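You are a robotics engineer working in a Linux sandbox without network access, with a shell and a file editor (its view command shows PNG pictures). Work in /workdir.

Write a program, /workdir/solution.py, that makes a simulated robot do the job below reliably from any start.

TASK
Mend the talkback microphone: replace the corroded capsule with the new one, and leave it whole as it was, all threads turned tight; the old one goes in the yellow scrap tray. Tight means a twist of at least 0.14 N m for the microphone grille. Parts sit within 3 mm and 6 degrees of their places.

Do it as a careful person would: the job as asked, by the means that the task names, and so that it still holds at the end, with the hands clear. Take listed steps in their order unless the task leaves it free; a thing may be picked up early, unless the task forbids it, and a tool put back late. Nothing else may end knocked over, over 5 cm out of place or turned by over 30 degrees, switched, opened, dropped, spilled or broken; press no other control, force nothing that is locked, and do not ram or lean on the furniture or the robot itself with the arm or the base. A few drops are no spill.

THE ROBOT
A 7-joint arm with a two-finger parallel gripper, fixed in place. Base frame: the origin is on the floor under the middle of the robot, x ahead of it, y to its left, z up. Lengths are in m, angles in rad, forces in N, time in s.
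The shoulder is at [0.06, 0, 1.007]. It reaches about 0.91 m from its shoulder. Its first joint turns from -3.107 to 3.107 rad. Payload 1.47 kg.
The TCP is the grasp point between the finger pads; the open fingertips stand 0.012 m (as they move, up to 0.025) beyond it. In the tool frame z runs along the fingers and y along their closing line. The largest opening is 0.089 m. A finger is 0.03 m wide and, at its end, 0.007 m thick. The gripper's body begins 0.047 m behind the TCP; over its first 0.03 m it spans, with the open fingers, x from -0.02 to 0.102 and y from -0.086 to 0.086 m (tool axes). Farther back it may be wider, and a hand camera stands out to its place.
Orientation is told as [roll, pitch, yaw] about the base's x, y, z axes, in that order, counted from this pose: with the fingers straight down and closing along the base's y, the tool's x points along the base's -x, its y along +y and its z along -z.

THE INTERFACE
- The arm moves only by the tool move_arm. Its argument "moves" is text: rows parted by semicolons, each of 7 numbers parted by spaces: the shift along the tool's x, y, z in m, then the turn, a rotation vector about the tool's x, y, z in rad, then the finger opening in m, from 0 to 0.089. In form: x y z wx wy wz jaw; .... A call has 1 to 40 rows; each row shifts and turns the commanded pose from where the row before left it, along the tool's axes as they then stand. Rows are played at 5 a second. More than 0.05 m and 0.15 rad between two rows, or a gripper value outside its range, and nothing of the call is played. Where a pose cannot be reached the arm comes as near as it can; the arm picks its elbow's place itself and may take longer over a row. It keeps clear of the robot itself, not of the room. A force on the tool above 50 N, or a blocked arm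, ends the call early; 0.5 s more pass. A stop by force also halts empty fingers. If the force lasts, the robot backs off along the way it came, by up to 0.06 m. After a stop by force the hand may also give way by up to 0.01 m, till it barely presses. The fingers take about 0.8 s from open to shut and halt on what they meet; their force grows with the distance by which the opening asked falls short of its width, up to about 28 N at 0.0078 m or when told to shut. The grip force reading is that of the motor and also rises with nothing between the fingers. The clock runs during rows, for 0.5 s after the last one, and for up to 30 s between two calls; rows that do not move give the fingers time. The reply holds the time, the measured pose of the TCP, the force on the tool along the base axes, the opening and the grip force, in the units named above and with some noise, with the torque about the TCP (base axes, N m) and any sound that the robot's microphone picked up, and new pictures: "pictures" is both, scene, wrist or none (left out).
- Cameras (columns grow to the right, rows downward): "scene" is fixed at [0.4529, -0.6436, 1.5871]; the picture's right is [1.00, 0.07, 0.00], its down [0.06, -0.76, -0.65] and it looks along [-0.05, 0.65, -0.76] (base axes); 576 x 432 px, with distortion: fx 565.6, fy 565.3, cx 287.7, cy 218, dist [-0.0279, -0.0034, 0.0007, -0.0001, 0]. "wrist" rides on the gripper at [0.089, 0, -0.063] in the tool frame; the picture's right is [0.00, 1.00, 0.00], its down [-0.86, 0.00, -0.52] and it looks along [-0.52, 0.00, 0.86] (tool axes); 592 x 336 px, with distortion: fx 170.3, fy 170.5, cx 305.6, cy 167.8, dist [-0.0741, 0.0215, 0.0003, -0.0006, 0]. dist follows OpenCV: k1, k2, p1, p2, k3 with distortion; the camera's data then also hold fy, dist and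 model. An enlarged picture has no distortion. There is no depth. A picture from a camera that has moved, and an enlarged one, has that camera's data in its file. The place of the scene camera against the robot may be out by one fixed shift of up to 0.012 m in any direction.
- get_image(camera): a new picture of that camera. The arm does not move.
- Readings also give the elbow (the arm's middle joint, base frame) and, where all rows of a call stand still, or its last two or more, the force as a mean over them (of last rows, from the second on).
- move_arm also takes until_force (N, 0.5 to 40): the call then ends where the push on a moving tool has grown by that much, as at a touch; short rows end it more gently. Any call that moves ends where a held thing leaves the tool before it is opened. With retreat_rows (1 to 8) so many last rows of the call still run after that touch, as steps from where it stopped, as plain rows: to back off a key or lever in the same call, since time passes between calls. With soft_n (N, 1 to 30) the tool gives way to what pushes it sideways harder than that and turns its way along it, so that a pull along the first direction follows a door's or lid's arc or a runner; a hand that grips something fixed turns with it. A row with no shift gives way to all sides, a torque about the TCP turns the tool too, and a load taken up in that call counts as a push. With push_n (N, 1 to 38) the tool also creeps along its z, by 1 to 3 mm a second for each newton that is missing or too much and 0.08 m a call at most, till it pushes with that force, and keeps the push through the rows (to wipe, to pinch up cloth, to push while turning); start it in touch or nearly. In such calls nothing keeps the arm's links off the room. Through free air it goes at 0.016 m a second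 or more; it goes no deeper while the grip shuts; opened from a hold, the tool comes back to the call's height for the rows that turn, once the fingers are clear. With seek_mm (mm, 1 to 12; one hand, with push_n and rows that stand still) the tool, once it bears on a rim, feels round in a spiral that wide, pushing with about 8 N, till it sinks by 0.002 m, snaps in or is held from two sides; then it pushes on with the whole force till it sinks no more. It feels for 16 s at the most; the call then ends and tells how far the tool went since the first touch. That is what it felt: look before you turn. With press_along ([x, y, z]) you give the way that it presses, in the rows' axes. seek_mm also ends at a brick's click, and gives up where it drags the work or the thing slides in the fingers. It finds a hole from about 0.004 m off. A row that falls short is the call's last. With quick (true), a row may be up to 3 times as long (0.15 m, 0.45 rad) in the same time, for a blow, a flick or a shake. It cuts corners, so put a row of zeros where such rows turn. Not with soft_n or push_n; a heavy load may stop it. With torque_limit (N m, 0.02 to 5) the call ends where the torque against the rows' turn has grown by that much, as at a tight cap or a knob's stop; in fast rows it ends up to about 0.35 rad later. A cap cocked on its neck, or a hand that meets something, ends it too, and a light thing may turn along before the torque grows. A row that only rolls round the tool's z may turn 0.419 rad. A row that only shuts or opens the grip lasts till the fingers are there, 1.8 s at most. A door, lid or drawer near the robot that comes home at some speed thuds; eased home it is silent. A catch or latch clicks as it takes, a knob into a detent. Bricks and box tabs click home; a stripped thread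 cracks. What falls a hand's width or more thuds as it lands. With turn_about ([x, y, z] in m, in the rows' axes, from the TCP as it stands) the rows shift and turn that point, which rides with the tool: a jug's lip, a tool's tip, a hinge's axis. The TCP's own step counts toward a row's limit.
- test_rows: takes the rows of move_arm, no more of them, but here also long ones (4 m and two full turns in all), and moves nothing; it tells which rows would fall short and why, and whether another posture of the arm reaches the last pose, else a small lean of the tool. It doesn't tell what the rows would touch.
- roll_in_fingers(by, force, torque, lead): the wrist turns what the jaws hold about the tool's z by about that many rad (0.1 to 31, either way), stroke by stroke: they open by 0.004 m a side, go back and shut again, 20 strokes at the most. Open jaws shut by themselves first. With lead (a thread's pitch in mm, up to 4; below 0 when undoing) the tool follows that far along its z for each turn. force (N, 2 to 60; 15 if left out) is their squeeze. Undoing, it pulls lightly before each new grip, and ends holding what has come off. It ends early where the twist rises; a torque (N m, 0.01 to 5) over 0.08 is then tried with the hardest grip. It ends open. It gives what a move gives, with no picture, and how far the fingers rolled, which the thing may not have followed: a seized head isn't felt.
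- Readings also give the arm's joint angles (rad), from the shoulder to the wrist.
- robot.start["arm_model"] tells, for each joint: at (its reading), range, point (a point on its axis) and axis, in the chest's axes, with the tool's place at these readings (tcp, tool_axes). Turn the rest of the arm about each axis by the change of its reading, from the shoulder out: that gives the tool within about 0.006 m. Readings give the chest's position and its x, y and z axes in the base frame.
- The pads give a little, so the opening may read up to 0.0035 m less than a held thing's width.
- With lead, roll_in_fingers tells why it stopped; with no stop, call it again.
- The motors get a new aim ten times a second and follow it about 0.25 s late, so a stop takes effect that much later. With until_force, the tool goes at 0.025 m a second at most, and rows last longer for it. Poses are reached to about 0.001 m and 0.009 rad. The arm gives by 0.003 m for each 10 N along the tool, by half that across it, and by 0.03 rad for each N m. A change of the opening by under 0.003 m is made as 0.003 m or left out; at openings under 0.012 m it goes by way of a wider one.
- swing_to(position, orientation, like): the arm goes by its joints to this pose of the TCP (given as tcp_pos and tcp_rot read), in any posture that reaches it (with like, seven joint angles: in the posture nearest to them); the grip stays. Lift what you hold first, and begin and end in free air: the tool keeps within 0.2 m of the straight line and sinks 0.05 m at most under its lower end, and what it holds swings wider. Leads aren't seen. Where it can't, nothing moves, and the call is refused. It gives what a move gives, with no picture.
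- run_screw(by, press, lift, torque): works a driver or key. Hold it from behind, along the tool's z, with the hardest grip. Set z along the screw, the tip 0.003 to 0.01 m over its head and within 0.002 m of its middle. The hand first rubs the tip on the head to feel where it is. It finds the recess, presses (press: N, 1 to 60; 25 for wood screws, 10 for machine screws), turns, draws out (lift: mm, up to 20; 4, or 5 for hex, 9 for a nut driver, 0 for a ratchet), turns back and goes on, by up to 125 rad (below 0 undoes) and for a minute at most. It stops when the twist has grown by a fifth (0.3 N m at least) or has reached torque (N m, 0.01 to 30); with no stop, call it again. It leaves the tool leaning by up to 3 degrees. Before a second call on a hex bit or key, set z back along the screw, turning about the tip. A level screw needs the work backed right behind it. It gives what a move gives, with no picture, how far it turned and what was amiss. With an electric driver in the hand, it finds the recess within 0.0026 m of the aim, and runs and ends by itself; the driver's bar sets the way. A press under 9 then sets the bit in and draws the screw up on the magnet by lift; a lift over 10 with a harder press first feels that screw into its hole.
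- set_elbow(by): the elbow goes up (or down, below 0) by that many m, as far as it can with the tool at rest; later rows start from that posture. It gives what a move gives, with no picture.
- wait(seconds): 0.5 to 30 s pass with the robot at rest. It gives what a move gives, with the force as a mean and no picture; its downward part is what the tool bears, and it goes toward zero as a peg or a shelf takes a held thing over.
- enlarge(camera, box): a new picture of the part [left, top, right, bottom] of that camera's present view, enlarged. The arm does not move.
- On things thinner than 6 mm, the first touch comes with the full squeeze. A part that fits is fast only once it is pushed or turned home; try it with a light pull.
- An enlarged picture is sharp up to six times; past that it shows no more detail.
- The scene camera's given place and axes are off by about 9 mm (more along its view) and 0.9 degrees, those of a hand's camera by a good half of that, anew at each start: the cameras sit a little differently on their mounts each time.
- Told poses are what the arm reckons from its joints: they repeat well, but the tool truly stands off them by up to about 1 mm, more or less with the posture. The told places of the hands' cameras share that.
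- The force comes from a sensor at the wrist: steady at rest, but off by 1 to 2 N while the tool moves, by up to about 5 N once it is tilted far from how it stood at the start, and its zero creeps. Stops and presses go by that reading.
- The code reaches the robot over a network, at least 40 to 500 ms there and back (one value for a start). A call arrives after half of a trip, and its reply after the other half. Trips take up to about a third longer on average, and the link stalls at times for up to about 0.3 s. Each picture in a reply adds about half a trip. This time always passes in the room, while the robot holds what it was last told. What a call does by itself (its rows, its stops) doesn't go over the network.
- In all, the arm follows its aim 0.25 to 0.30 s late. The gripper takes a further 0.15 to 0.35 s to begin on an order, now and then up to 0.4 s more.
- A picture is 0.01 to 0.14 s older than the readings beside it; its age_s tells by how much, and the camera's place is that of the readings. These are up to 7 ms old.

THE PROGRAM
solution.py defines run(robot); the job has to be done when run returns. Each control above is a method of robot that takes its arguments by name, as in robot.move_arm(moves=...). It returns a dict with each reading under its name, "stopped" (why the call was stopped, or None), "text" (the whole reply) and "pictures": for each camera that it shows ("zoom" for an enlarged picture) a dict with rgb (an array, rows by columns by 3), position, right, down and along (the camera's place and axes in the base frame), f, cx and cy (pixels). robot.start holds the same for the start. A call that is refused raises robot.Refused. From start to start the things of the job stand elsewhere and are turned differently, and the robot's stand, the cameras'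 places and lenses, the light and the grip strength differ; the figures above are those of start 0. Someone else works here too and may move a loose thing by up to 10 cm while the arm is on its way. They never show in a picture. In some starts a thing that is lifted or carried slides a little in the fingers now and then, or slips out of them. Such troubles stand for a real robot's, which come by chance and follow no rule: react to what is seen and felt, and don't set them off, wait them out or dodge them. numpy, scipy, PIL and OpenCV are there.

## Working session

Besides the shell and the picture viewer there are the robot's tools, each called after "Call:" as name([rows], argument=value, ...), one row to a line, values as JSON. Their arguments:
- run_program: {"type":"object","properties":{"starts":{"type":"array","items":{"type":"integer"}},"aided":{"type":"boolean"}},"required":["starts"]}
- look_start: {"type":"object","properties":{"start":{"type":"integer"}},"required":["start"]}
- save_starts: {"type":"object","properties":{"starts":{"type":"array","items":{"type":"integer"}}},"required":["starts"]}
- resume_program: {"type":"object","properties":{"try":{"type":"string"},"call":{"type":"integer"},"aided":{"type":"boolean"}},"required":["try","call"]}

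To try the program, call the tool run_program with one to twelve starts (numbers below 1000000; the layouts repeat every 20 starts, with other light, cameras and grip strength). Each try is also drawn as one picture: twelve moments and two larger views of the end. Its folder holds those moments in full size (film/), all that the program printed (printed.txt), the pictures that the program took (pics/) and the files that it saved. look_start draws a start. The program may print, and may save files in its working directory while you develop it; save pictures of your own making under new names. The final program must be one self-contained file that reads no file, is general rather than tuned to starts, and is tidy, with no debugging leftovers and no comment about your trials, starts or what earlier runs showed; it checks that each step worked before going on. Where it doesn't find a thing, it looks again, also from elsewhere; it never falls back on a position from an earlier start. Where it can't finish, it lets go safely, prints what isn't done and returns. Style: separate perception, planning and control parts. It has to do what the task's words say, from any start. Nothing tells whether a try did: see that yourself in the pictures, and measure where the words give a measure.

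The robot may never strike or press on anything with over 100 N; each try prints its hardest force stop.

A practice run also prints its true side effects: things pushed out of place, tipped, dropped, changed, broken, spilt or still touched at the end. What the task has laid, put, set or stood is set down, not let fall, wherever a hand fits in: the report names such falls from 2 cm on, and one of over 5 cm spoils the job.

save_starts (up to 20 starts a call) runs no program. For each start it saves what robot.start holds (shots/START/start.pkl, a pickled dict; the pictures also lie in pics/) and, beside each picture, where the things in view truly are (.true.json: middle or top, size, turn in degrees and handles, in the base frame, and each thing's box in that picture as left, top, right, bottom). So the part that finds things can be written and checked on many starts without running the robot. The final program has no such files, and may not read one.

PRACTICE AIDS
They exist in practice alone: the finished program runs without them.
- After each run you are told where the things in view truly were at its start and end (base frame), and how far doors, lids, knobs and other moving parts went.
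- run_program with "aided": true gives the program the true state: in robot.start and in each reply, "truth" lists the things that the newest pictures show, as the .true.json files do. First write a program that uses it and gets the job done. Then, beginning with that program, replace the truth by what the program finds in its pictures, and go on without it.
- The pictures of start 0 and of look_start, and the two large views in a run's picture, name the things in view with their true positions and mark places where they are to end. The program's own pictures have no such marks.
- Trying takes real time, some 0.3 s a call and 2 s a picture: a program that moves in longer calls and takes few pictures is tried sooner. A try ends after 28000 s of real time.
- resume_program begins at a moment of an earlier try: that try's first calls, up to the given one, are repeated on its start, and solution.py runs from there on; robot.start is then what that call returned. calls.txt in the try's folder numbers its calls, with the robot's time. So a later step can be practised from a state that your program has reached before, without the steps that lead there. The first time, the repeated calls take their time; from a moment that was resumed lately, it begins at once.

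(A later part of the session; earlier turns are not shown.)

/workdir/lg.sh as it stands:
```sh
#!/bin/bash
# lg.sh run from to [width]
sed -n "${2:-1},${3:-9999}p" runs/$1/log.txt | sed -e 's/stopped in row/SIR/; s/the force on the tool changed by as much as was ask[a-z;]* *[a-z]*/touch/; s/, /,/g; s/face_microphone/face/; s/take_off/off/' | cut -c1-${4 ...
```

```bash
cd /workdir && ./lg.sh 017_start200 28 245 200
```

```text
#21 survey.wide  
#22 survey.close_up [260,78,352,212] 
#23 survey.scene  
    align survey h175 m0.79 n726 [ 0.4505 -0.2235  0.85  ] lean 0.00
    align survey h175 m0.80 n726 [ 0.4506 -0.2235  0.85  ] lean 0.00
    guesses ('scrap tray',[(0.97,[0.614,-0.138],np.float64(0.0)),(0.96,[0.616,-0.134],np.float64(0.0)),(0.94,[0.616,-0.139],np.float64(0.0)),(0.77,[0.623,-0.129],np.float64(0.0)),(0.56,[0.61,-0.14],np
    guesses ('new capsule',[(0.8,[0.552,-0.312],np.float64(0.0)),(0.77,[0.552,-0.313],np.float64(0.0)),(0.68,[0.551,-0.312],np.float64(0.0)),(0.49,[0.553,-0.311],np.float64(0.0)),(0.42,[0.551,-0.309],
Done: find the microphone,the tray and the new capsule.
#24 t51 strip.off.set_jaw p[0.4508,-0.2279,1.0699] r[-0.0,0.0,0.27] F[-0.1,0.0,0.2] Tz0.01 o0.0743 g0.1 j2.34  
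#25 t52 face.hover.travel.follow p[0.4501,-0.2232,1.0709] r[0.01,0.0,0.17] F[0.1,0.0,0.3] Tz0.00 o0.0743 g0.1 j2.44  
#26 strip.off.face.close_up [263,123,337,212] 
    align face h175 m0.96 n141 [ 0.4501 -0.2236  0.85  ] lean 0.00
    align face h164 m0.15 n162 [ 0.45   -0.2238  0.85  ] lean 0.00
    align face h156 m0.08 n309 [ 0.45   -0.2238  0.85  ] lean 0.00
    align face h156 m0.08 n307 [ 0.45   -0.2238  0.85  ] lean 0.00
    align face h132 m0.16 n148 [ 0.4499 -0.2238  0.85  ] lean 0.00
#27 t58 strip.off.lower p[0.4506,-0.2236,0.9904] r[-0.0,-0.0,0.17] F[-0.2,0.2,0.0] Tz0.01 o0.0743 g0.1 j2.44  
#28 t61 strip.off.close_on.set_jaw p[0.4507,-0.2241,0.9908] r[-0.0,-0.01,0.17] F[0.3,-1.1,0.7] Tz0.01 o0.0540 g28.2 j2.44  
#29 t69 strip.off.unscrew.roll p[0.4504,-0.2247,0.992] r[-0.0,-0.0,-1.02] F[0.5,-0.2,0.6] Tz0.01 o0.0540 g27.9 j-2.63   |gri [0.45,-0.223,0.998] y-173 t0
#30 t71 strip.off.unscrew.nudge p[0.4504,-0.2247,0.992] r[-0.0,-0.0,-1.03] F[1.7,-0.7,-6.2] Tz0.03 o0.0540 g27.8 j-2.63  
#31 t73 strip.off.unscrew.nudge p[0.4504,-0.2247,0.992] r[-0.0,-0.0,-1.03] F[-1.3,1.0,-1.7] Tz0.03 o0.0540 g27.6 j-2.63  
#32 t74 off.unscrew.regrip.set_jaw p[0.4502,-0.225,0.9908] r[-0.0,-0.0,-1.03] F[-0.3,0.3,0.4] Tz0.01 o0.0685 g0.1 j-2.63  
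#33 t78 off.unscrew.regrip.roll p[0.4499,-0.2251,0.992] r[-0.01,0.0,-0.02] F[0.2,-0.2,0.0] Tz0.01 o0.0685 g0.0 j2.65  
#34 t80 unscrew.regrip.settle.follow p[0.4501,-0.2242,0.9915] r[0.0,-0.0,-0.02] F[-0.2,0.2,0.5] Tz0.01 o0.0685 g0.1 j2.63  
#35 t81 unscrew.regrip.settle.follow p[0.4499,-0.2255,0.9917] r[0.0,0.0,-0.03] F[-0.1,0.0,0.0] Tz0.01 o0.0685 g0.0 j2.64  
#36 t82 unscrew.regrip.settle.follow p[0.4497,-0.2253,0.9923] r[0.0,0.0,-0.02] F[-0.2,-0.2,0.2] Tz0.01 o0.0685 g0.0 j2.63  
#37 t84 unscrew.regrip.close_on.set_jaw p[0.4498,-0.2244,0.993] r[0.0,0.0,-0.02] F[-0.2,1.5,0.6] Tz0.03 o0.0536 g27.6 j2.63  
#38 t93 strip.off.unscrew.roll p[0.45,-0.2242,0.9943] r[0.0,0.0,-1.01] F[-0.7,-0.1,2.5] Tz0.01 o0.0536 g27.1 j-2.64   |gri [0.45,-0.223,0.999] y130 t0
#39 t95 strip.off.unscrew.nudge p[0.45,-0.2242,0.9943] r[0.0,0.0,-1.01] F[2.2,-1.6,-4.4] Tz0.03 o0.0536 g27.3 j-2.64  
#40 t97 strip.off.unscrew.nudge p[0.45,-0.2242,0.9943] r[0.0,0.0,-1.01] F[-0.0,-0.2,0.0] Tz0.03 o0.0536 g27.2 j-2.64  
#41 t98 off.unscrew.regrip.set_jaw p[0.4498,-0.2242,0.9932] r[0.0,0.0,-1.01] F[-0.0,0.1,0.4] Tz0.01 o0.0685 g0.0 j-2.64  
#42 t102 off.unscrew.regrip.roll p[0.4496,-0.2244,0.9935] r[0.0,0.0,-0.03] F[-0.1,0.1,0.0] Tz0.01 o0.0685 g0.1 j2.64  
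#43 t104 unscrew.regrip.settle.follow p[0.4499,-0.2243,0.994] r[-0.0,-0.0,-0.02] F[0.3,0.2,-0.3] Tz0.00 o0.0685 g0.1 j2.65  
#44 t105 unscrew.regrip.settle.follow p[0.449,-0.2244,0.9942] r[-0.0,-0.0,-0.02] F[-0.1,0.1,0.4] Tz0.01 o0.0685 g0.1 j2.65  
#45 t107 unscrew.regrip.settle.follow p[0.45,-0.2247,0.995] r[0.0,0.0,-0.02] F[0.0,0.1,0.3] Tz0.00 o0.0685 g0.0 j2.64  
#46 t109 unscrew.regrip.close_on.set_jaw p[0.4503,-0.2244,0.9952] r[0.0,0.01,-0.02] F[0.2,0.3,0.3] Tz0.01 o0.0532 g26.9 j2.65  
#47 t117 strip.off.unscrew.roll p[0.4503,-0.2246,0.9965] r[0.0,0.01,-1.01] F[-0.5,-0.2,0.7] Tz0.04 o0.0532 g26.9 j-2.64   |gri [0.45,-0.223,1.0] y73 t0
#48 t119 strip.off.unscrew.nudge p[0.4504,-0.2247,0.9965] r[0.0,0.01,-1.01] F[1.4,-0.9,-6.5] Tz0.04 o0.0532 g26.4 j-2.64  
#49 t121 strip.off.unscrew.nudge p[0.4504,-0.2247,0.9964] r[0.0,0.01,-1.01] F[-1.6,0.9,-2.1] Tz0.03 o0.0532 g26.8 j-2.64  
#50 t123 off.unscrew.regrip.set_jaw p[0.4501,-0.2246,0.9955] r[0.01,0.01,-1.01] F[-0.4,0.2,0.2] Tz0.01 o0.0687 g0.2 j-2.65  
#51 t127 off.unscrew.regrip.roll p[0.4502,-0.2245,0.996] r[0.01,-0.0,-0.02] F[-0.3,0.1,-0.1] Tz0.01 o0.0687 g0.0 j2.64  
#52 t128 unscrew.regrip.settle.follow p[0.4502,-0.2235,0.9965] r[0.0,-0.0,-0.02] F[-0.2,-0.1,0.3] Tz0.01 o0.0687 g0.0 j2.64  
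#53 t130 unscrew.regrip.settle.follow p[0.4494,-0.225,0.9969] r[-0.0,0.0,-0.03] F[0.0,0.1,0.2] Tz0.02 o0.0687 g0.2 j2.66  
#54 t131 unscrew.regrip.settle.follow p[0.4508,-0.2251,0.9959] r[0.0,0.0,-0.02] F[0.2,-0.1,0.1] Tz0.01 o0.0687 g0.2 j2.64  
#55 t134 unscrew.regrip.close_on.set_jaw p[0.4507,-0.2243,0.9962] r[0.0,0.0,-0.02] F[-0.2,1.0,0.7] Tz0.02 o0.0524 g26.8 j2.64  
#56 t142 strip.off.unscrew.roll p[0.4502,-0.2246,0.9969] r[0.01,0.01,-1.01] F[-0.1,-0.5,0.4] Tz0.01 o0.0524 g26.7 j-2.64   |gri [0.45,-0.223,1.001] y17 t0
#57 t144 strip.off.unscrew.nudge p[0.4501,-0.2243,1.0003] r[0.01,0.01,-1.01] F[-0.0,-0.1,-0.4] Tz0.01 o0.0524 g26.4 j-2.63   |gri [0.45,-0.223,1.004] y16 t0
#58 t146 off.hold.rise.follow p[0.4496,-0.2239,1.0697] r[0.0,0.01,-1.01] F[-0.3,0.0,-0.9] Tz0.01 o0.0524 g26.4 j-2.63   |gri [0.45,-0.223,1.074] y16 t1
    plan ('grille',array([ 0.4206,-0.3585, 0.8738]),array([2.06,0.01]),'gap 0.043')
#59 t152 strip.park.travel.follow p[0.4211,-0.3585,1.0711] r[-0.0,0.01,2.06] F[0.0,0.1,-0.1] Tz0.01 o0.0524 g26.7 j0.27   |gri [0.422,-0.358,1.075] y-167 t1
#60 strip.park.wide   |foam [0.45,-0.223,0.994] y-105 t0
    sweep take_stock new capsule n1 0.85 [ 0.5527 -0.3129  0.85  ]
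    is_bare park True
#61 t158 strip.park.follow p[0.4195,-0.3583,0.9081] r[0.01,0.01,2.06] F[-0.1,0.1,-0.1] Tz0.01 o0.0524 g26.9 j0.24   |gri [0.42,-0.358,0.912] y-168 t0
#62 t161 strip.park.set_down.lower p[0.4209,-0.3587,0.8742] r[-0.0,0.01,2.06] F[-0.4,0.4,0.7] Tz0.01 o0.0524 g26.6 j0.21 ['SIR 12: touch']  |gri [0.421,-0.358,0.878] y-168 t0
#63 t162 strip.park.set_down.lower p[0.4209,-0.3588,0.8742] r[-0.0,0.01,2.06] F[0.0,0.1,0.9] Tz0.00 o0.0524 g26.5 j0.21 ['SIR 2: touch'] 
#64 t164 strip.park.set_down.set_jaw p[0.4209,-0.3588,0.8742] r[-0.0,0.01,2.06] F[-0.2,-0.0,0.4] Tz0.01 o0.0664 g0.1 j0.21   |gri [0.421,-0.358,0.878] y-167 t0
#65 t167 park.set_down.rise.follow p[0.4214,-0.3586,1.0703] r[-0.0,0.01,2.06] F[0.2,-0.1,-0.2] Tz0.00 o0.0664 g0.1 j0.27  
#66 t169 strip.is_on.feel_crown.set_jaw p[0.4215,-0.3582,1.0705] r[-0.0,0.01,2.06] F[-0.0,-0.1,0.2] Tz0.01 o0.0603 g0.0 j0.26  
#67 t171 face.hover.travel.follow p[0.4499,-0.224,1.0706] r[0.0,0.0,2.35] F[-0.3,-0.4,0.2] Tz0.01 o0.0603 g0.1 j0.29  
#68 is_on.feel_crown.face.close_up [263,123,337,211] 
    align face h175 m0.29 n147 [ 0.4507 -0.2239  0.85  ] lean 0.00
    align face h164 m0.61 n161 [ 0.4508 -0.2239  0.85  ] lean 0.00
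    align face h156 m0.23 n308 [ 0.4508 -0.2239  0.85  ] lean 0.00
    align face h156 m0.23 n306 [ 0.4508 -0.2239  0.85  ] lean 0.00
    align face h132 m0.49 n146 [ 0.4508 -0.2239  0.85  ] lean 0.00
#69 t175 feel_crown.g.touch_top.set_jaw p[0.4501,-0.2242,1.0701] r[0.0,-0.0,2.35] F[-0.0,-0.0,0.2] Tz0.01 o0.0000 g22.5 j0.29  
#70 t178 feel_crown.g.touch_top.lower p[0.4514,-0.2241,1.0375] r[0.0,-0.0,2.35] F[-0.4,-0.1,0.9] Tz0.01 o0.0000 g21.8 j0.29 ['SIR 11: touch'] 
#71 t179 feel_crown.g.touch_top.lower p[0.4516,-0.2241,1.0379] r[0.0,-0.0,2.35] F[-0.2,0.2,0.8] Tz0.01 o0.0000 g22.1 j0.29 ['SIR 2: touch'] 
    touch_top 1.0134 over bench 0.1634
#72 t181 is_on.feel_crown.rise.follow p[0.4512,-0.2242,1.0699] r[0.0,-0.0,2.35] F[0.1,0.0,0.3] Tz0.01 o0.0000 g22.6 j0.29  
Done: unscrew the grille.
#73 t183 clear_hand.set_jaw p[0.4512,-0.2244,1.0699] r[0.0,-0.0,2.35] F[-0.1,-0.1,0.3] Tz0.01 o0.0120 g0.1 j0.29  
#74 t185 strip.off.set_jaw p[0.4512,-0.2244,1.0699] r[0.0,-0.0,2.35] F[-0.0,-0.1,0.4] Tz0.01 o0.0564 g0.1 j0.29  
#75 t187 face.hover.travel.follow p[0.4508,-0.2237,1.0707] r[-0.0,0.0,2.62] F[0.0,0.1,0.4] Tz0.01 o0.0564 g0.1 j0.02  
#76 strip.off.face.close_up [264,123,339,212] 
    align face h175 m0.29 n150 [ 0.4504 -0.2235  0.85  ] lean 0.00
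    align face h164 m0.62 n163 [ 0.4509 -0.2237  0.85  ] lean 0.00
    align face h156 m0.23 n311 [ 0.4509 -0.2237  0.85  ] lean 0.00
    align face h156 m0.23 n309 [ 0.4509 -0.2237  0.85  ] lean 0.00
    align face h132 m0.48 n149 [ 0.4509 -0.2237  0.85  ] lean 0.00
#77 t192 strip.off.lower p[0.451,-0.2236,1.0016] r[0.0,-0.0,2.62] F[0.1,0.0,0.4] Tz0.02 o0.0564 g0.0 j0.02  
#78 t194 strip.off.close_on.set_jaw p[0.4508,-0.2236,1.0015] r[0.0,-0.0,2.62] F[0.0,0.0,0.3] Tz0.01 o0.0356 g0.8 j0.02   |foam [0.45,-0.222,0.994] y-105 t0
#79 t196 off.hold.rise.follow p[0.4503,-0.2228,1.0705] r[0.0,-0.0,2.62] F[-0.1,0.2,0.2] Tz0.01 o0.0356 g0.3 j0.03   |foam [0.45,-0.222,1.062] y-105 t1
    plan ('liner',array([ 0.3206,-0.3135, 0.8763]),array([ 2.26,-0.  ]),'gap 0.056')
#80 t198 strip.park.travel.follow p[0.3211,-0.3141,1.0688] r[-0.0,-0.0,2.27] F[0.2,0.1,0.1] Tz0.01 o0.0356 g0.6 j0.09   |foam [0.321,-0.313,1.061] y-125 t1
#81 strip.park.wide   |old [0.45,-0.223,0.99] y-105 t0
    sweep take_stock grille n1 0.91 [ 0.4221 -0.3602  0.8502]
    is_bare park True
#82 t203 strip.park.follow p[0.3201,-0.3132,0.9118] r[0.0,0.0,2.26] F[-0.1,0.0,0.5] Tz0.01 o0.0356 g0.6 j0.07   |foam [0.32,-0.312,0.904] y-125 t1
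#83 t207 strip.park.set_down.lower p[0.3202,-0.3132,0.8751] r[0.0,0.0,2.26] F[-0.4,0.2,0.8] Tz0.02 o0.0356 g0.4 j0.04 ['SIR 12: touch']  |foam [0.32,-0.312,0.869] y-125 t0
#84 t208 strip.park.set_down.lower p[0.3203,-0.3133,0.8752] r[0.0,-0.0,2.26] F[-0.1,0.0,0.6] Tz0.01 o0.0356 g0.8 j0.04 ['SIR 2: touch'] 
#85 t210 strip.park.set_down.set_jaw p[0.3204,-0.3133,0.8752] r[0.0,-0.0,2.26] F[-0.0,-0.0,0.4] Tz0.01 o0.0489 g0.0 j0.04  
#86 t213 park.set_down.rise.follow p[0.3208,-0.3133,1.0698] r[0.0,-0.01,2.26] F[0.2,0.0,0.1] Tz0.01 o0.0489 g0.0 j0.10  
#87 t215 strip.is_on.feel_crown.set_jaw p[0.3207,-0.3136,1.0697] r[0.0,-0.01,2.26] F[0.2,0.0,0.3] Tz0.01 o0.0596 g0.0 j0.10  
#88 t217 face.hover.travel.follow p[0.4514,-0.2238,1.0704] r[0.0,-0.0,2.52] F[0.2,0.3,0.2] Tz0.01 o0.0596 g0.1 j0.13  
#89 is_on.feel_crown.face.close_up [264,122,339,212] 
    align face h175 m0.28 n149 [ 0.4509 -0.2239  0.85  ] lean 0.00
    align face h164 m0.46 n165 [ 0.4508 -0.2237  0.85  ] lean 0.00
    align face h156 m0.90 n311 [ 0.4507 -0.2236  0.85  ] lean 0.00
    align face h156 m0.78 n310 [ 0.4507 -0.2236  0.85  ] lean 0.00
    align face h132 m0.62 n149 [ 0.4508 -0.2237  0.85  ] lean 0.00
#90 t220 feel_crown.g.touch_top.set_jaw p[0.451,-0.2239,1.0705] r[0.0,-0.0,2.52] F[0.1,-0.0,0.2] Tz0.01 o0.0000 g22.8 j0.13  
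#91 t224 feel_crown.g.touch_top.lower p[0.4505,-0.2238,1.0303] r[0.0,-0.0,2.52] F[-0.1,0.2,1.1] Tz0.01 o0.0000 g22.0 j0.13 ['SIR 13: touch'] 
#92 t225 feel_crown.g.touch_top.lower p[0.4504,-0.2237,1.0303] r[0.0,-0.0,2.52] F[-0.1,0.2,0.7] Tz0.01 o0.0000 g21.8 j0.13 ['SIR 2: touch'] 
    touch_top 1.0058 over bench 0.1558
#93 t227 is_on.feel_crown.rise.follow p[0.4509,-0.2234,1.0691] r[0.0,-0.0,2.52] F[0.4,-0.3,0.1] Tz0.01 o0.0000 g22.7 j0.13  
Done: lift off the liner.
#94 t229 clear_hand.set_jaw p[0.4502,-0.2229,1.0699] r[0.0,-0.0,2.52] F[0.2,-0.1,0.3] Tz0.01 o0.0120 g0.0 j0.13  
#95 t231 remove_capsule.off.set_jaw p[0.4502,-0.2229,1.0699] r[0.0,-0.0,2.52] F[0.2,-0.1,0.3] Tz0.01 o0.0440 g0.1 j0.13  
#96 t232 face.hover.travel.follow p[0.4505,-0.2244,1.0702] r[-0.0,0.0,2.62] F[0.0,0.0,0.2] Tz0.00 o0.0440 g0.0 j0.02  
#97 remove_capsule.off.face.close_up [263,123,338,212] 
    align face h175 m0.27 n142 [ 0.4509 -0.2236  0.85  ] lean 0.00
    align face h164 m0.47 n163 [ 0.4507 -0.2235  0.85  ] lean 0.00
    align face h156 m0.86 n310 [ 0.4505 -0.2232  0.85  ] lean 0.00
    align face h156 m0.75 n308 [ 0.4506 -0.2233  0.85  ] lean 0.00
    align face h132 m0.62 n149 [ 0.4508 -0.2235  0.85  ] lean 0.00
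#98 t237 remove_capsule.off.lower p[0.4507,-0.2235,1.003] r[0.0,-0.0,2.62] F[0.2,-0.1,0.3] Tz0.01 o0.0440 g0.1 j0.03  
#99 t239 remove_capsule.off.close_on.set_jaw p[0.4504,-0.2242,1.0035] r[0.0,0.0,2.62] F[-0.1,-2.7,0.3] Tz-0.01 o0.0248 g28.7 j0.03  
#100 t241 remove_capsule.off.unplug.nudge p[0.4504,-0.2242,1.0035] r[0.0,0.0,2.62] F[2.0,-3.6,-3.2] Tz-0.01 o0.0248 g28.0 j0.03  
#101 t242 remove_capsule.off.unplug.nudge p[0.4504,-0.2242,1.0035] r[0.0,-0.0,2.62] F[3.2,-4.3,-6.5] Tz-0.02 o0.0248 g27.7 j0.03  
#102 t244 remove_capsule.off.unplug.nudge p[0.4501,-0.2238,1.0037] r[0.0,0.0,2.62] F[3.3,-3.9,-9.2] Tz-0.02 o0.0248 g27.1 j0.03  
#103 t246 remove_capsule.off.unplug.nudge p[0.4503,-0.2239,1.0111] r[0.0,-0.0,2.62] F[1.1,-1.2,-3.8] Tz0.00 o0.0248 g28.0 j0.02 ['heard: pop']  |old [0.45,-0.223,0.998] y-104 t0
#104 t248 remove_capsule.off.unplug.nudge p[0.4502,-0.224,1.011] r[0.0,-0.0,2.62] F[0.1,-0.3,0.0] Tz0.00 o0.0248 g27.9 j0.03  
#105 t250 off.hold.rise.follow p[0.4506,-0.2232,1.0701] r[0.0,-0.0,2.62] F[0.1,-0.3,-0.2] Tz0.00 o0.0248 g28.3 j0.03   |old [0.451,-0.223,1.057] y-104 t0
#106 t252 find.visit.travel.follow p[0.6133,-0.1379,1.0699] r[0.0,0.0,2.0] F[0.1,0.0,0.2] Tz0.00 o0.0248 g27.9 j0.86   |old [0.613,-0.137,1.056] y-140 t0
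#107 find.visit.inspect.close_up [246,75,357,178]  |old [0.614,-0.137,1.057] y-140 t0
    recognise inspect scrap tray 0.91 [ 0.6155 -0.1338  0.8625] lean 0.00 yaw 0.00
    plan ('corroded capsule',array([ 0.6155,-0.1337, 0.8816]),array([2.61,0.  ]),'gap 0.010')
#108 t255 remove_capsule.discard.travel.follow p[0.6154,-0.1343,1.0711] r[0.0,0.0,2.61] F[0.1,-0.2,-0.3] Tz0.00 o0.0248 g28.2 j0.27   |old [0.616,-0.133,1.058] y-105 t0
#109 t259 remove_capsule.discard.travel.follow p[0.6154,-0.1333,0.9409] r[0.0,0.0,2.61] F[0.2,0.0,0.0] Tz0.01 o0.0248 g27.3 j0.27   |old [0.615,-0.132,0.927] y-105 t0
#110 remove_capsule.discard.inspect.close_up [221,92,387,238]  |old [0.615,-0.132,0.928] y-105 t0
    recognise inspect scrap tray 0.84 [ 0.6186 -0.1356  0.8625] lean 0.00 yaw 0.00
#111 t264 remove_capsule.discard.set_down.lower p[0.616,-0.1339,0.8824] r[0.0,0.0,2.61] F[0.2,-0.4,0.4] Tz0.01 o0.0248 g28.2 j0.27 ['SIR 16: touch']  |old [0.616,-0.133,0.869] y-105 t0
#112 t266 remove_capsule.discard.set_down.lower p[0.6157,-0.134,0.8824] r[0.0,0.0,2.61] F[0.0,-0.3,0.3] Tz0.00 o0.0248 g27.5 j0.27 ['SIR 2: touch']  |tray [0.616,-0.134,0.854] y-135 t0
#113 t267 remove_capsule.discard.set_down.set_jaw p[0.6157,-0.134,0.8824] r[0.0,0.0,2.61] F[0.0,-0.2,0.1] Tz0.00 o0.0356 g0.0 j0.27  
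#114 t270 discard.set_down.rise.follow p[0.6163,-0.1338,1.0701] r[0.01,-0.0,2.6] F[0.2,-0.1,-0.3] Tz0.00 o0.0356 g0.0 j0.28  
#115 t272 find.visit.travel.follow p[0.6187,-0.1357,1.0708] r[-0.01,-0.0,2.0] F[0.1,0.0,0.0] Tz0.00 o0.0356 g0.2 j0.86  
#116 find.visit.inspect.close_up [248,75,358,178] 
    recognise inspect scrap tray 0.85 [ 0.6186 -0.1356  0.8625] lean 0.00 yaw 0.00
#117 t275 remove_capsule.is_on.feel_crown.set_jaw p[0.6189,-0.1362,1.0704] r[-0.01,-0.0,2.0] F[0.2,-0.2,0.1] Tz0.01 o0.0596 g0.0 j0.85  
#118 t278 face.hover.travel.follow p[0.4501,-0.2234,1.0707] r[0.01,0.0,1.77] F[0.3,-0.2,0.0] Tz0.00 o0.0596 g0.0 j0.89  
#119 is_on.feel_crown.face.close_up [263,123,336,211] 
    align face h175 m0.21 n136 [ 0.4505 -0.2238  0.85  ] lean 0.00
    align face h164 m0.45 n160 [ 0.4505 -0.2235  0.85  ] lean 0.00
    align face h156 m0.29 n308 [ 0.4505 -0.2235  0.85  ] lean 0.00
    align face h156 m0.29 n306 [ 0.4505 -0.2235  0.85  ] lean 0.00
    align face h132 m0.92 n147 [ 0.4505 -0.2233  0.85  ] lean 0.00
#120 t281 feel_crown.g.touch_top.set_jaw p[0.4502,-0.223,1.071] r[0.01,0.0,1.77] F[0.2,-0.2,0.1] Tz0.00 o0.0000 g22.6 j0.89  
#121 t286 feel_crown.g.touch_top.lower p[0.4511,-0.2236,1.0071] r[0.0,0.0,1.77] F[-0.2,0.3,0.9] Tz0.00 o0.0000 g21.9 j0.88 ['SIR 20: touch'] 
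#122 t288 feel_crown.g.touch_top.lower p[0.4513,-0.2237,1.0071] r[-0.0,0.0,1.77] F[0.0,0.0,0.5] Tz0.00 o0.0000 g21.9 j0.88 ['SIR 2: touch'] 
    touch_top 0.9826 over bench 0.1326
#123 t290 is_on.feel_crown.rise.follow p[0.4509,-0.2233,1.0703] r[-0.0,0.0,1.77] F[0.0,0.1,0.0] Tz0.00 o0.0000 g22.0 j0.88  
Done: pull the corroded capsule.
#124 t291 clear_hand.set_jaw p[0.4508,-0.2236,1.0704] r[-0.0,0.0,1.77] F[0.1,-0.0,0.0] Tz0.00 o0.0120 g0.2 j0.88  
Done: put the corroded capsule in the scrap tray.
#125 t293 mount.fetch.pick.set_jaw p[0.4508,-0.2236,1.0704] r[-0.0,0.0,1.77] F[0.1,-0.0,0.0] Tz0.00 o0.0480 g0.0 j0.88  
#126 t296 find.visit.travel.follow p[0.5518,-0.3127,1.0704] r[0.01,-0.0,0.78] F[0.4,-0.4,0.6] Tz0.00 o0.0480 g0.1 j1.71  
#127 find.visit.inspect.close_up [274,98,330,158] 
    recognise inspect new capsule 0.88 [ 0.552  -0.3114  0.8654] lean 0.00 yaw 0.00
#128 mount.fetch.pick.wide  
    plan ('new capsule',array([ 0.552 ,-0.3114, 0.8776]),array([2.58,0.  ]),'gap 0.043')
#129 t301 fetch.pick.travel.follow p[0.5524,-0.3104,1.0703] r[0.0,0.0,2.58] F[-0.1,-0.1,0.1] Tz0.00 o0.0480 g0.1 j-0.04  
#130 t306 fetch.pick.travel.follow p[0.5521,-0.3113,0.9273] r[0.0,0.0,2.58] F[0.5,0.2,-0.1] Tz0.00 o0.0480 g0.1 j-0.05  
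#131 fetch.pick.inspect.close_up [265,138,336,222] 
    recognise inspect new capsule 0.90 [ 0.5523 -0.3112  0.8654] lean 0.00 yaw 0.00
#132 t310 mount.fetch.pick.lower p[0.5524,-0.3113,0.8776] r[-0.0,-0.0,2.57] F[0.2,0.0,0.2] Tz0.00 o0.0480 g0.0 j-0.05  
#133 fetch.pick.inspect.close_up [249,165,348,285] 
    recognise inspect new capsule 0.80 [ 0.5518 -0.3109  0.8654] lean 0.00 yaw 0.00
#134 t313 fetch.pick.close_on.set_jaw p[0.5526,-0.3115,0.8783] r[-0.0,-0.0,2.57] F[0.2,-0.0,0.1] Tz0.00 o0.0248 g28.4 j-0.05   |new [0.553,-0.31,0.865] y-20 t0
#135 t316 pick.hold.rise.follow p[0.5531,-0.3108,1.0693] r[-0.0,-0.0,2.57] F[0.4,-0.1,-0.3] Tz0.01 o0.0248 g27.5 j-0.03   |new [0.553,-0.31,1.056] y-20 t0
#136 t318 face.hover.travel.follow p[0.4503,-0.2241,1.0711] r[0.0,0.01,2.62] F[0.0,0.0,-0.1] Tz-0.01 o0.0248 g28.0 j0.01   |new [0.45,-0.223,1.058] y-17 t1
#137 g.offer.face.close_up [263,123,337,212] 
    align face h175 m0.29 n113 [ 0.4511 -0.2237  0.85  ] lean 0.00
    align face h164 m0.51 n145 [ 0.451  -0.2237  0.85  ] lean 0.00
    align face h156 m0.33 n302 [ 0.451  -0.2237  0.85  ] lean 0.00
    align face h156 m0.32 n300 [ 0.451  -0.2237  0.85  ] lean 0.00
    align face h132 m0.93 n149 [ 0.4509 -0.2237  0.85  ] lean 0.00
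#138 t321 g.offer.settle.follow p[0.4516,-0.2239,1.066] r[0.0,-0.01,2.62] F[-0.2,0.0,-0.4] Tz0.00 o0.0248 g28.4 j0.01   |new [0.452,-0.223,1.053] y-17 t1
#139 t322 g.offer.settle.follow p[0.4519,-0.2246,1.0658] r[0.0,0.0,2.62] F[-0.2,0.1,-0.1] Tz0.01 o0.0248 g28.2 j0.01   |new [0.452,-0.224,1.053] y-17 t0
#140 t323 g.offer.settle.follow p[0.4519,-0.2238,1.0662] r[-0.01,-0.0,2.62] F[0.2,0.1,-0.2] Tz0.00 o0.0248 g27.8 j0.01   |new [0.452,-0.223,1.053] y-17 t0
#141 t328 plug_in.g.offer.lower p[0.4514,-0.2243,1.0092] r[0.0,-0.0,2.62] F[-0.6,0.5,0.6] Tz0.01 o0.0248 g27.7 j0.02 ['SIR 16: touch']  |new [0.451,-0.223,0.996] y-17 t1
#142 t329 plug_in.g.offer.lower p[0.4513,-0.2243,1.0091] r[0.0,-0.0,2.62] F[-0.4,0.4,0.2] Tz0.01 o0.0248 g28.3 j0.02 ['SIR 2: touch'] 
    offer new capsule left 0.0058 grip [-0.0009  0.0001  0.0283]
#143 t338 mount.plug_in.press p[0.4491,-0.2241,1.0047] r[-0.0,0.03,2.62] F[-1.0,0.8,7.6] Tz0.00 o0.0248 g28.0 j0.01 ['the tool went since the first touch: [-0.0021,0.0003,-0.0041]','SIR 8: it sank and
#144 t341 mount.plug_in.press p[0.4501,-0.2244,1.0042] r[-0.0,0.01,2.62] F[-0.5,0.6,12.8] Tz0.01 o0.0248 g28.3 j0.01   |new [0.45,-0.224,0.991] y-17 t0
#145 t343 mount.plug_in.let_go.set_jaw p[0.4502,-0.2244,1.0043] r[-0.0,0.01,2.62] F[-0.0,0.1,0.4] Tz0.00 o0.0379 g0.1 j0.01  
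#146 t345 plug_in.let_go.rise.follow p[0.4483,-0.2234,1.0601] r[-0.0,0.0,2.62] F[0.4,0.2,0.6] Tz0.00 o0.0379 g0.1 j0.01  
#147 t347 mount.plug_in.feel_crown.set_jaw p[0.4483,-0.2236,1.0601] r[-0.0,0.0,2.62] F[0.1,0.0,0.4] Tz0.01 o0.0601 g0.0 j0.01  
#148 t348 hover.travel.rise.follow p[0.4481,-0.2234,1.07] r[-0.0,0.0,2.62] F[0.0,0.2,0.0] Tz-0.01 o0.0601 g0.1 j0.01  
#149 t349 face.hover.travel.follow p[0.4518,-0.2241,1.0697] r[0.0,-0.01,2.62] F[0.0,-0.1,0.4] Tz0.00 o0.0601 g0.0 j0.02  
#150 plug_in.feel_crown.face.close_up [263,123,338,213] 
    align face h175 m0.28 n152 [ 0.4507 -0.2235  0.85  ] lean 0.00
    align face h164 m0.46 n163 [ 0.4507 -0.2235  0.85  ] lean 0.00
    align face h156 m0.64 n314 [ 0.4499 -0.2231  0.85  ] lean 0.00
    align face h156 m0.82 n311 [ 0.45   -0.2232  0.85  ] lean 0.00
    align face h132 m0.59 n148 [ 0.4506 -0.2234  0.85  ] lean 0.00
#151 t352 feel_crown.g.touch_top.set_jaw p[0.4516,-0.2241,1.0704] r[0.0,-0.0,2.62] F[-0.0,0.0,0.1] Tz0.00 o0.0000 g22.9 j0.02  
#152 t356 feel_crown.g.touch_top.lower p[0.4503,-0.2235,1.0313] r[-0.0,0.0,2.61] F[-0.2,0.1,1.4] Tz-0.01 o0.0000 g22.3 j0.02 ['SIR 13: touch'] 
#153 t357 feel_crown.g.touch_top.lower p[0.4503,-0.2235,1.0313] r[-0.0,0.0,2.61] F[0.0,0.3,0.8] Tz0.00 o0.0000 g21.6 j0.02 ['SIR 2: touch'] 
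    touch_top 1.0068 over bench 0.1568
#154 t359 plug_in.feel_crown.rise.follow p[0.4496,-0.2229,1.0706] r[-0.0,0.0,2.61] F[0.0,-0.2,-0.1] Tz0.00 o0.0000 g22.8 j0.02  
#155 t360 plug_in.g.touch_top.set_jaw p[0.4496,-0.2232,1.0705] r[-0.0,0.0,2.61] F[-0.0,-0.1,0.1] Tz0.00 o0.0000 g22.7 j0.02  
#156 t364 plug_in.g.touch_top.lower p[0.4503,-0.223,1.0314] r[0.0,0.0,2.61] F[-0.3,-0.1,0.9] Tz0.01 o0.0000 g22.0 j0.02 ['SIR 12: touch'] 
#157 t365 plug_in.g.touch_top.lower p[0.4504,-0.223,1.0314] r[0.0,0.0,2.61] F[-0.1,-0.1,0.9] Tz0.01 o0.0000 g22.1 j0.02 ['SIR 2: touch'] 
    touch_top 1.0069 over bench 0.1569
#158 t368 mount.plug_in.press p[0.4507,-0.2229,1.0308] r[0.0,0.01,2.62] F[-2.6,1.6,16.5] Tz0.00 o0.0000 g22.4 j0.02   |new [0.451,-0.224,0.991] y-17 t0
#159 t371 mount.plug_in.press p[0.4502,-0.2226,1.0307] r[0.0,0.02,2.62] F[-1.6,1.1,24.6] Tz0.01 o0.0000 g21.9 j0.02   |new [0.45,-0.224,0.991] y-17 t1
#160 t373 mount.plug_in.press p[0.4501,-0.2227,1.0296] r[0.0,0.01,2.62] F[-1.8,0.9,30.8] Tz0.01 o0.0000 g22.1 j0.02 ['heard: snap']  |new [0.45,-0.223,0.99] y-17 t0
#161 t375 mount.plug_in.rise.follow p[0.447,-0.2211,1.0476] r[0.0,-0.02,2.62] F[0.1,-0.1,-0.2] Tz0.00 o0.0000 g22.6 j0.02  
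Setback: the arm fell short.
#162 t377 clear_hand.set_jaw p[0.447,-0.2208,1.0476] r[0.0,-0.02,2.62] F[0.0,-0.1,0.0] Tz-0.01 o0.0120 g0.1 j0.02  
#163 t378 clear_hand.rise.follow p[0.4469,-0.2209,1.07] r[0.0,-0.02,2.62] F[0.1,-0.2,0.0] Tz0.01 o0.0120 g0.1 j0.02  
#164 t380 strip.is_on.feel_crown.set_jaw p[0.4469,-0.2209,1.0699] r[0.0,-0.02,2.62] F[0.1,-0.1,0.2] Tz0.00 o0.0601 g0.0 j0.02  
#165 t381 face.hover.travel.follow p[0.4503,-0.2235,1.071] r[-0.0,0.0,2.6] F[0.1,0.1,0.3] Tz0.01 o0.0601 g0.1 j0.04  
#166 is_on.feel_crown.face.close_up [264,122,338,212] 
    align face h175 m0.27 n139 [ 0.4506 -0.2235  0.85  ] lean 0.00
    align face h164 m0.45 n160 [ 0.4505 -0.2234  0.85  ] lean 0.00
```

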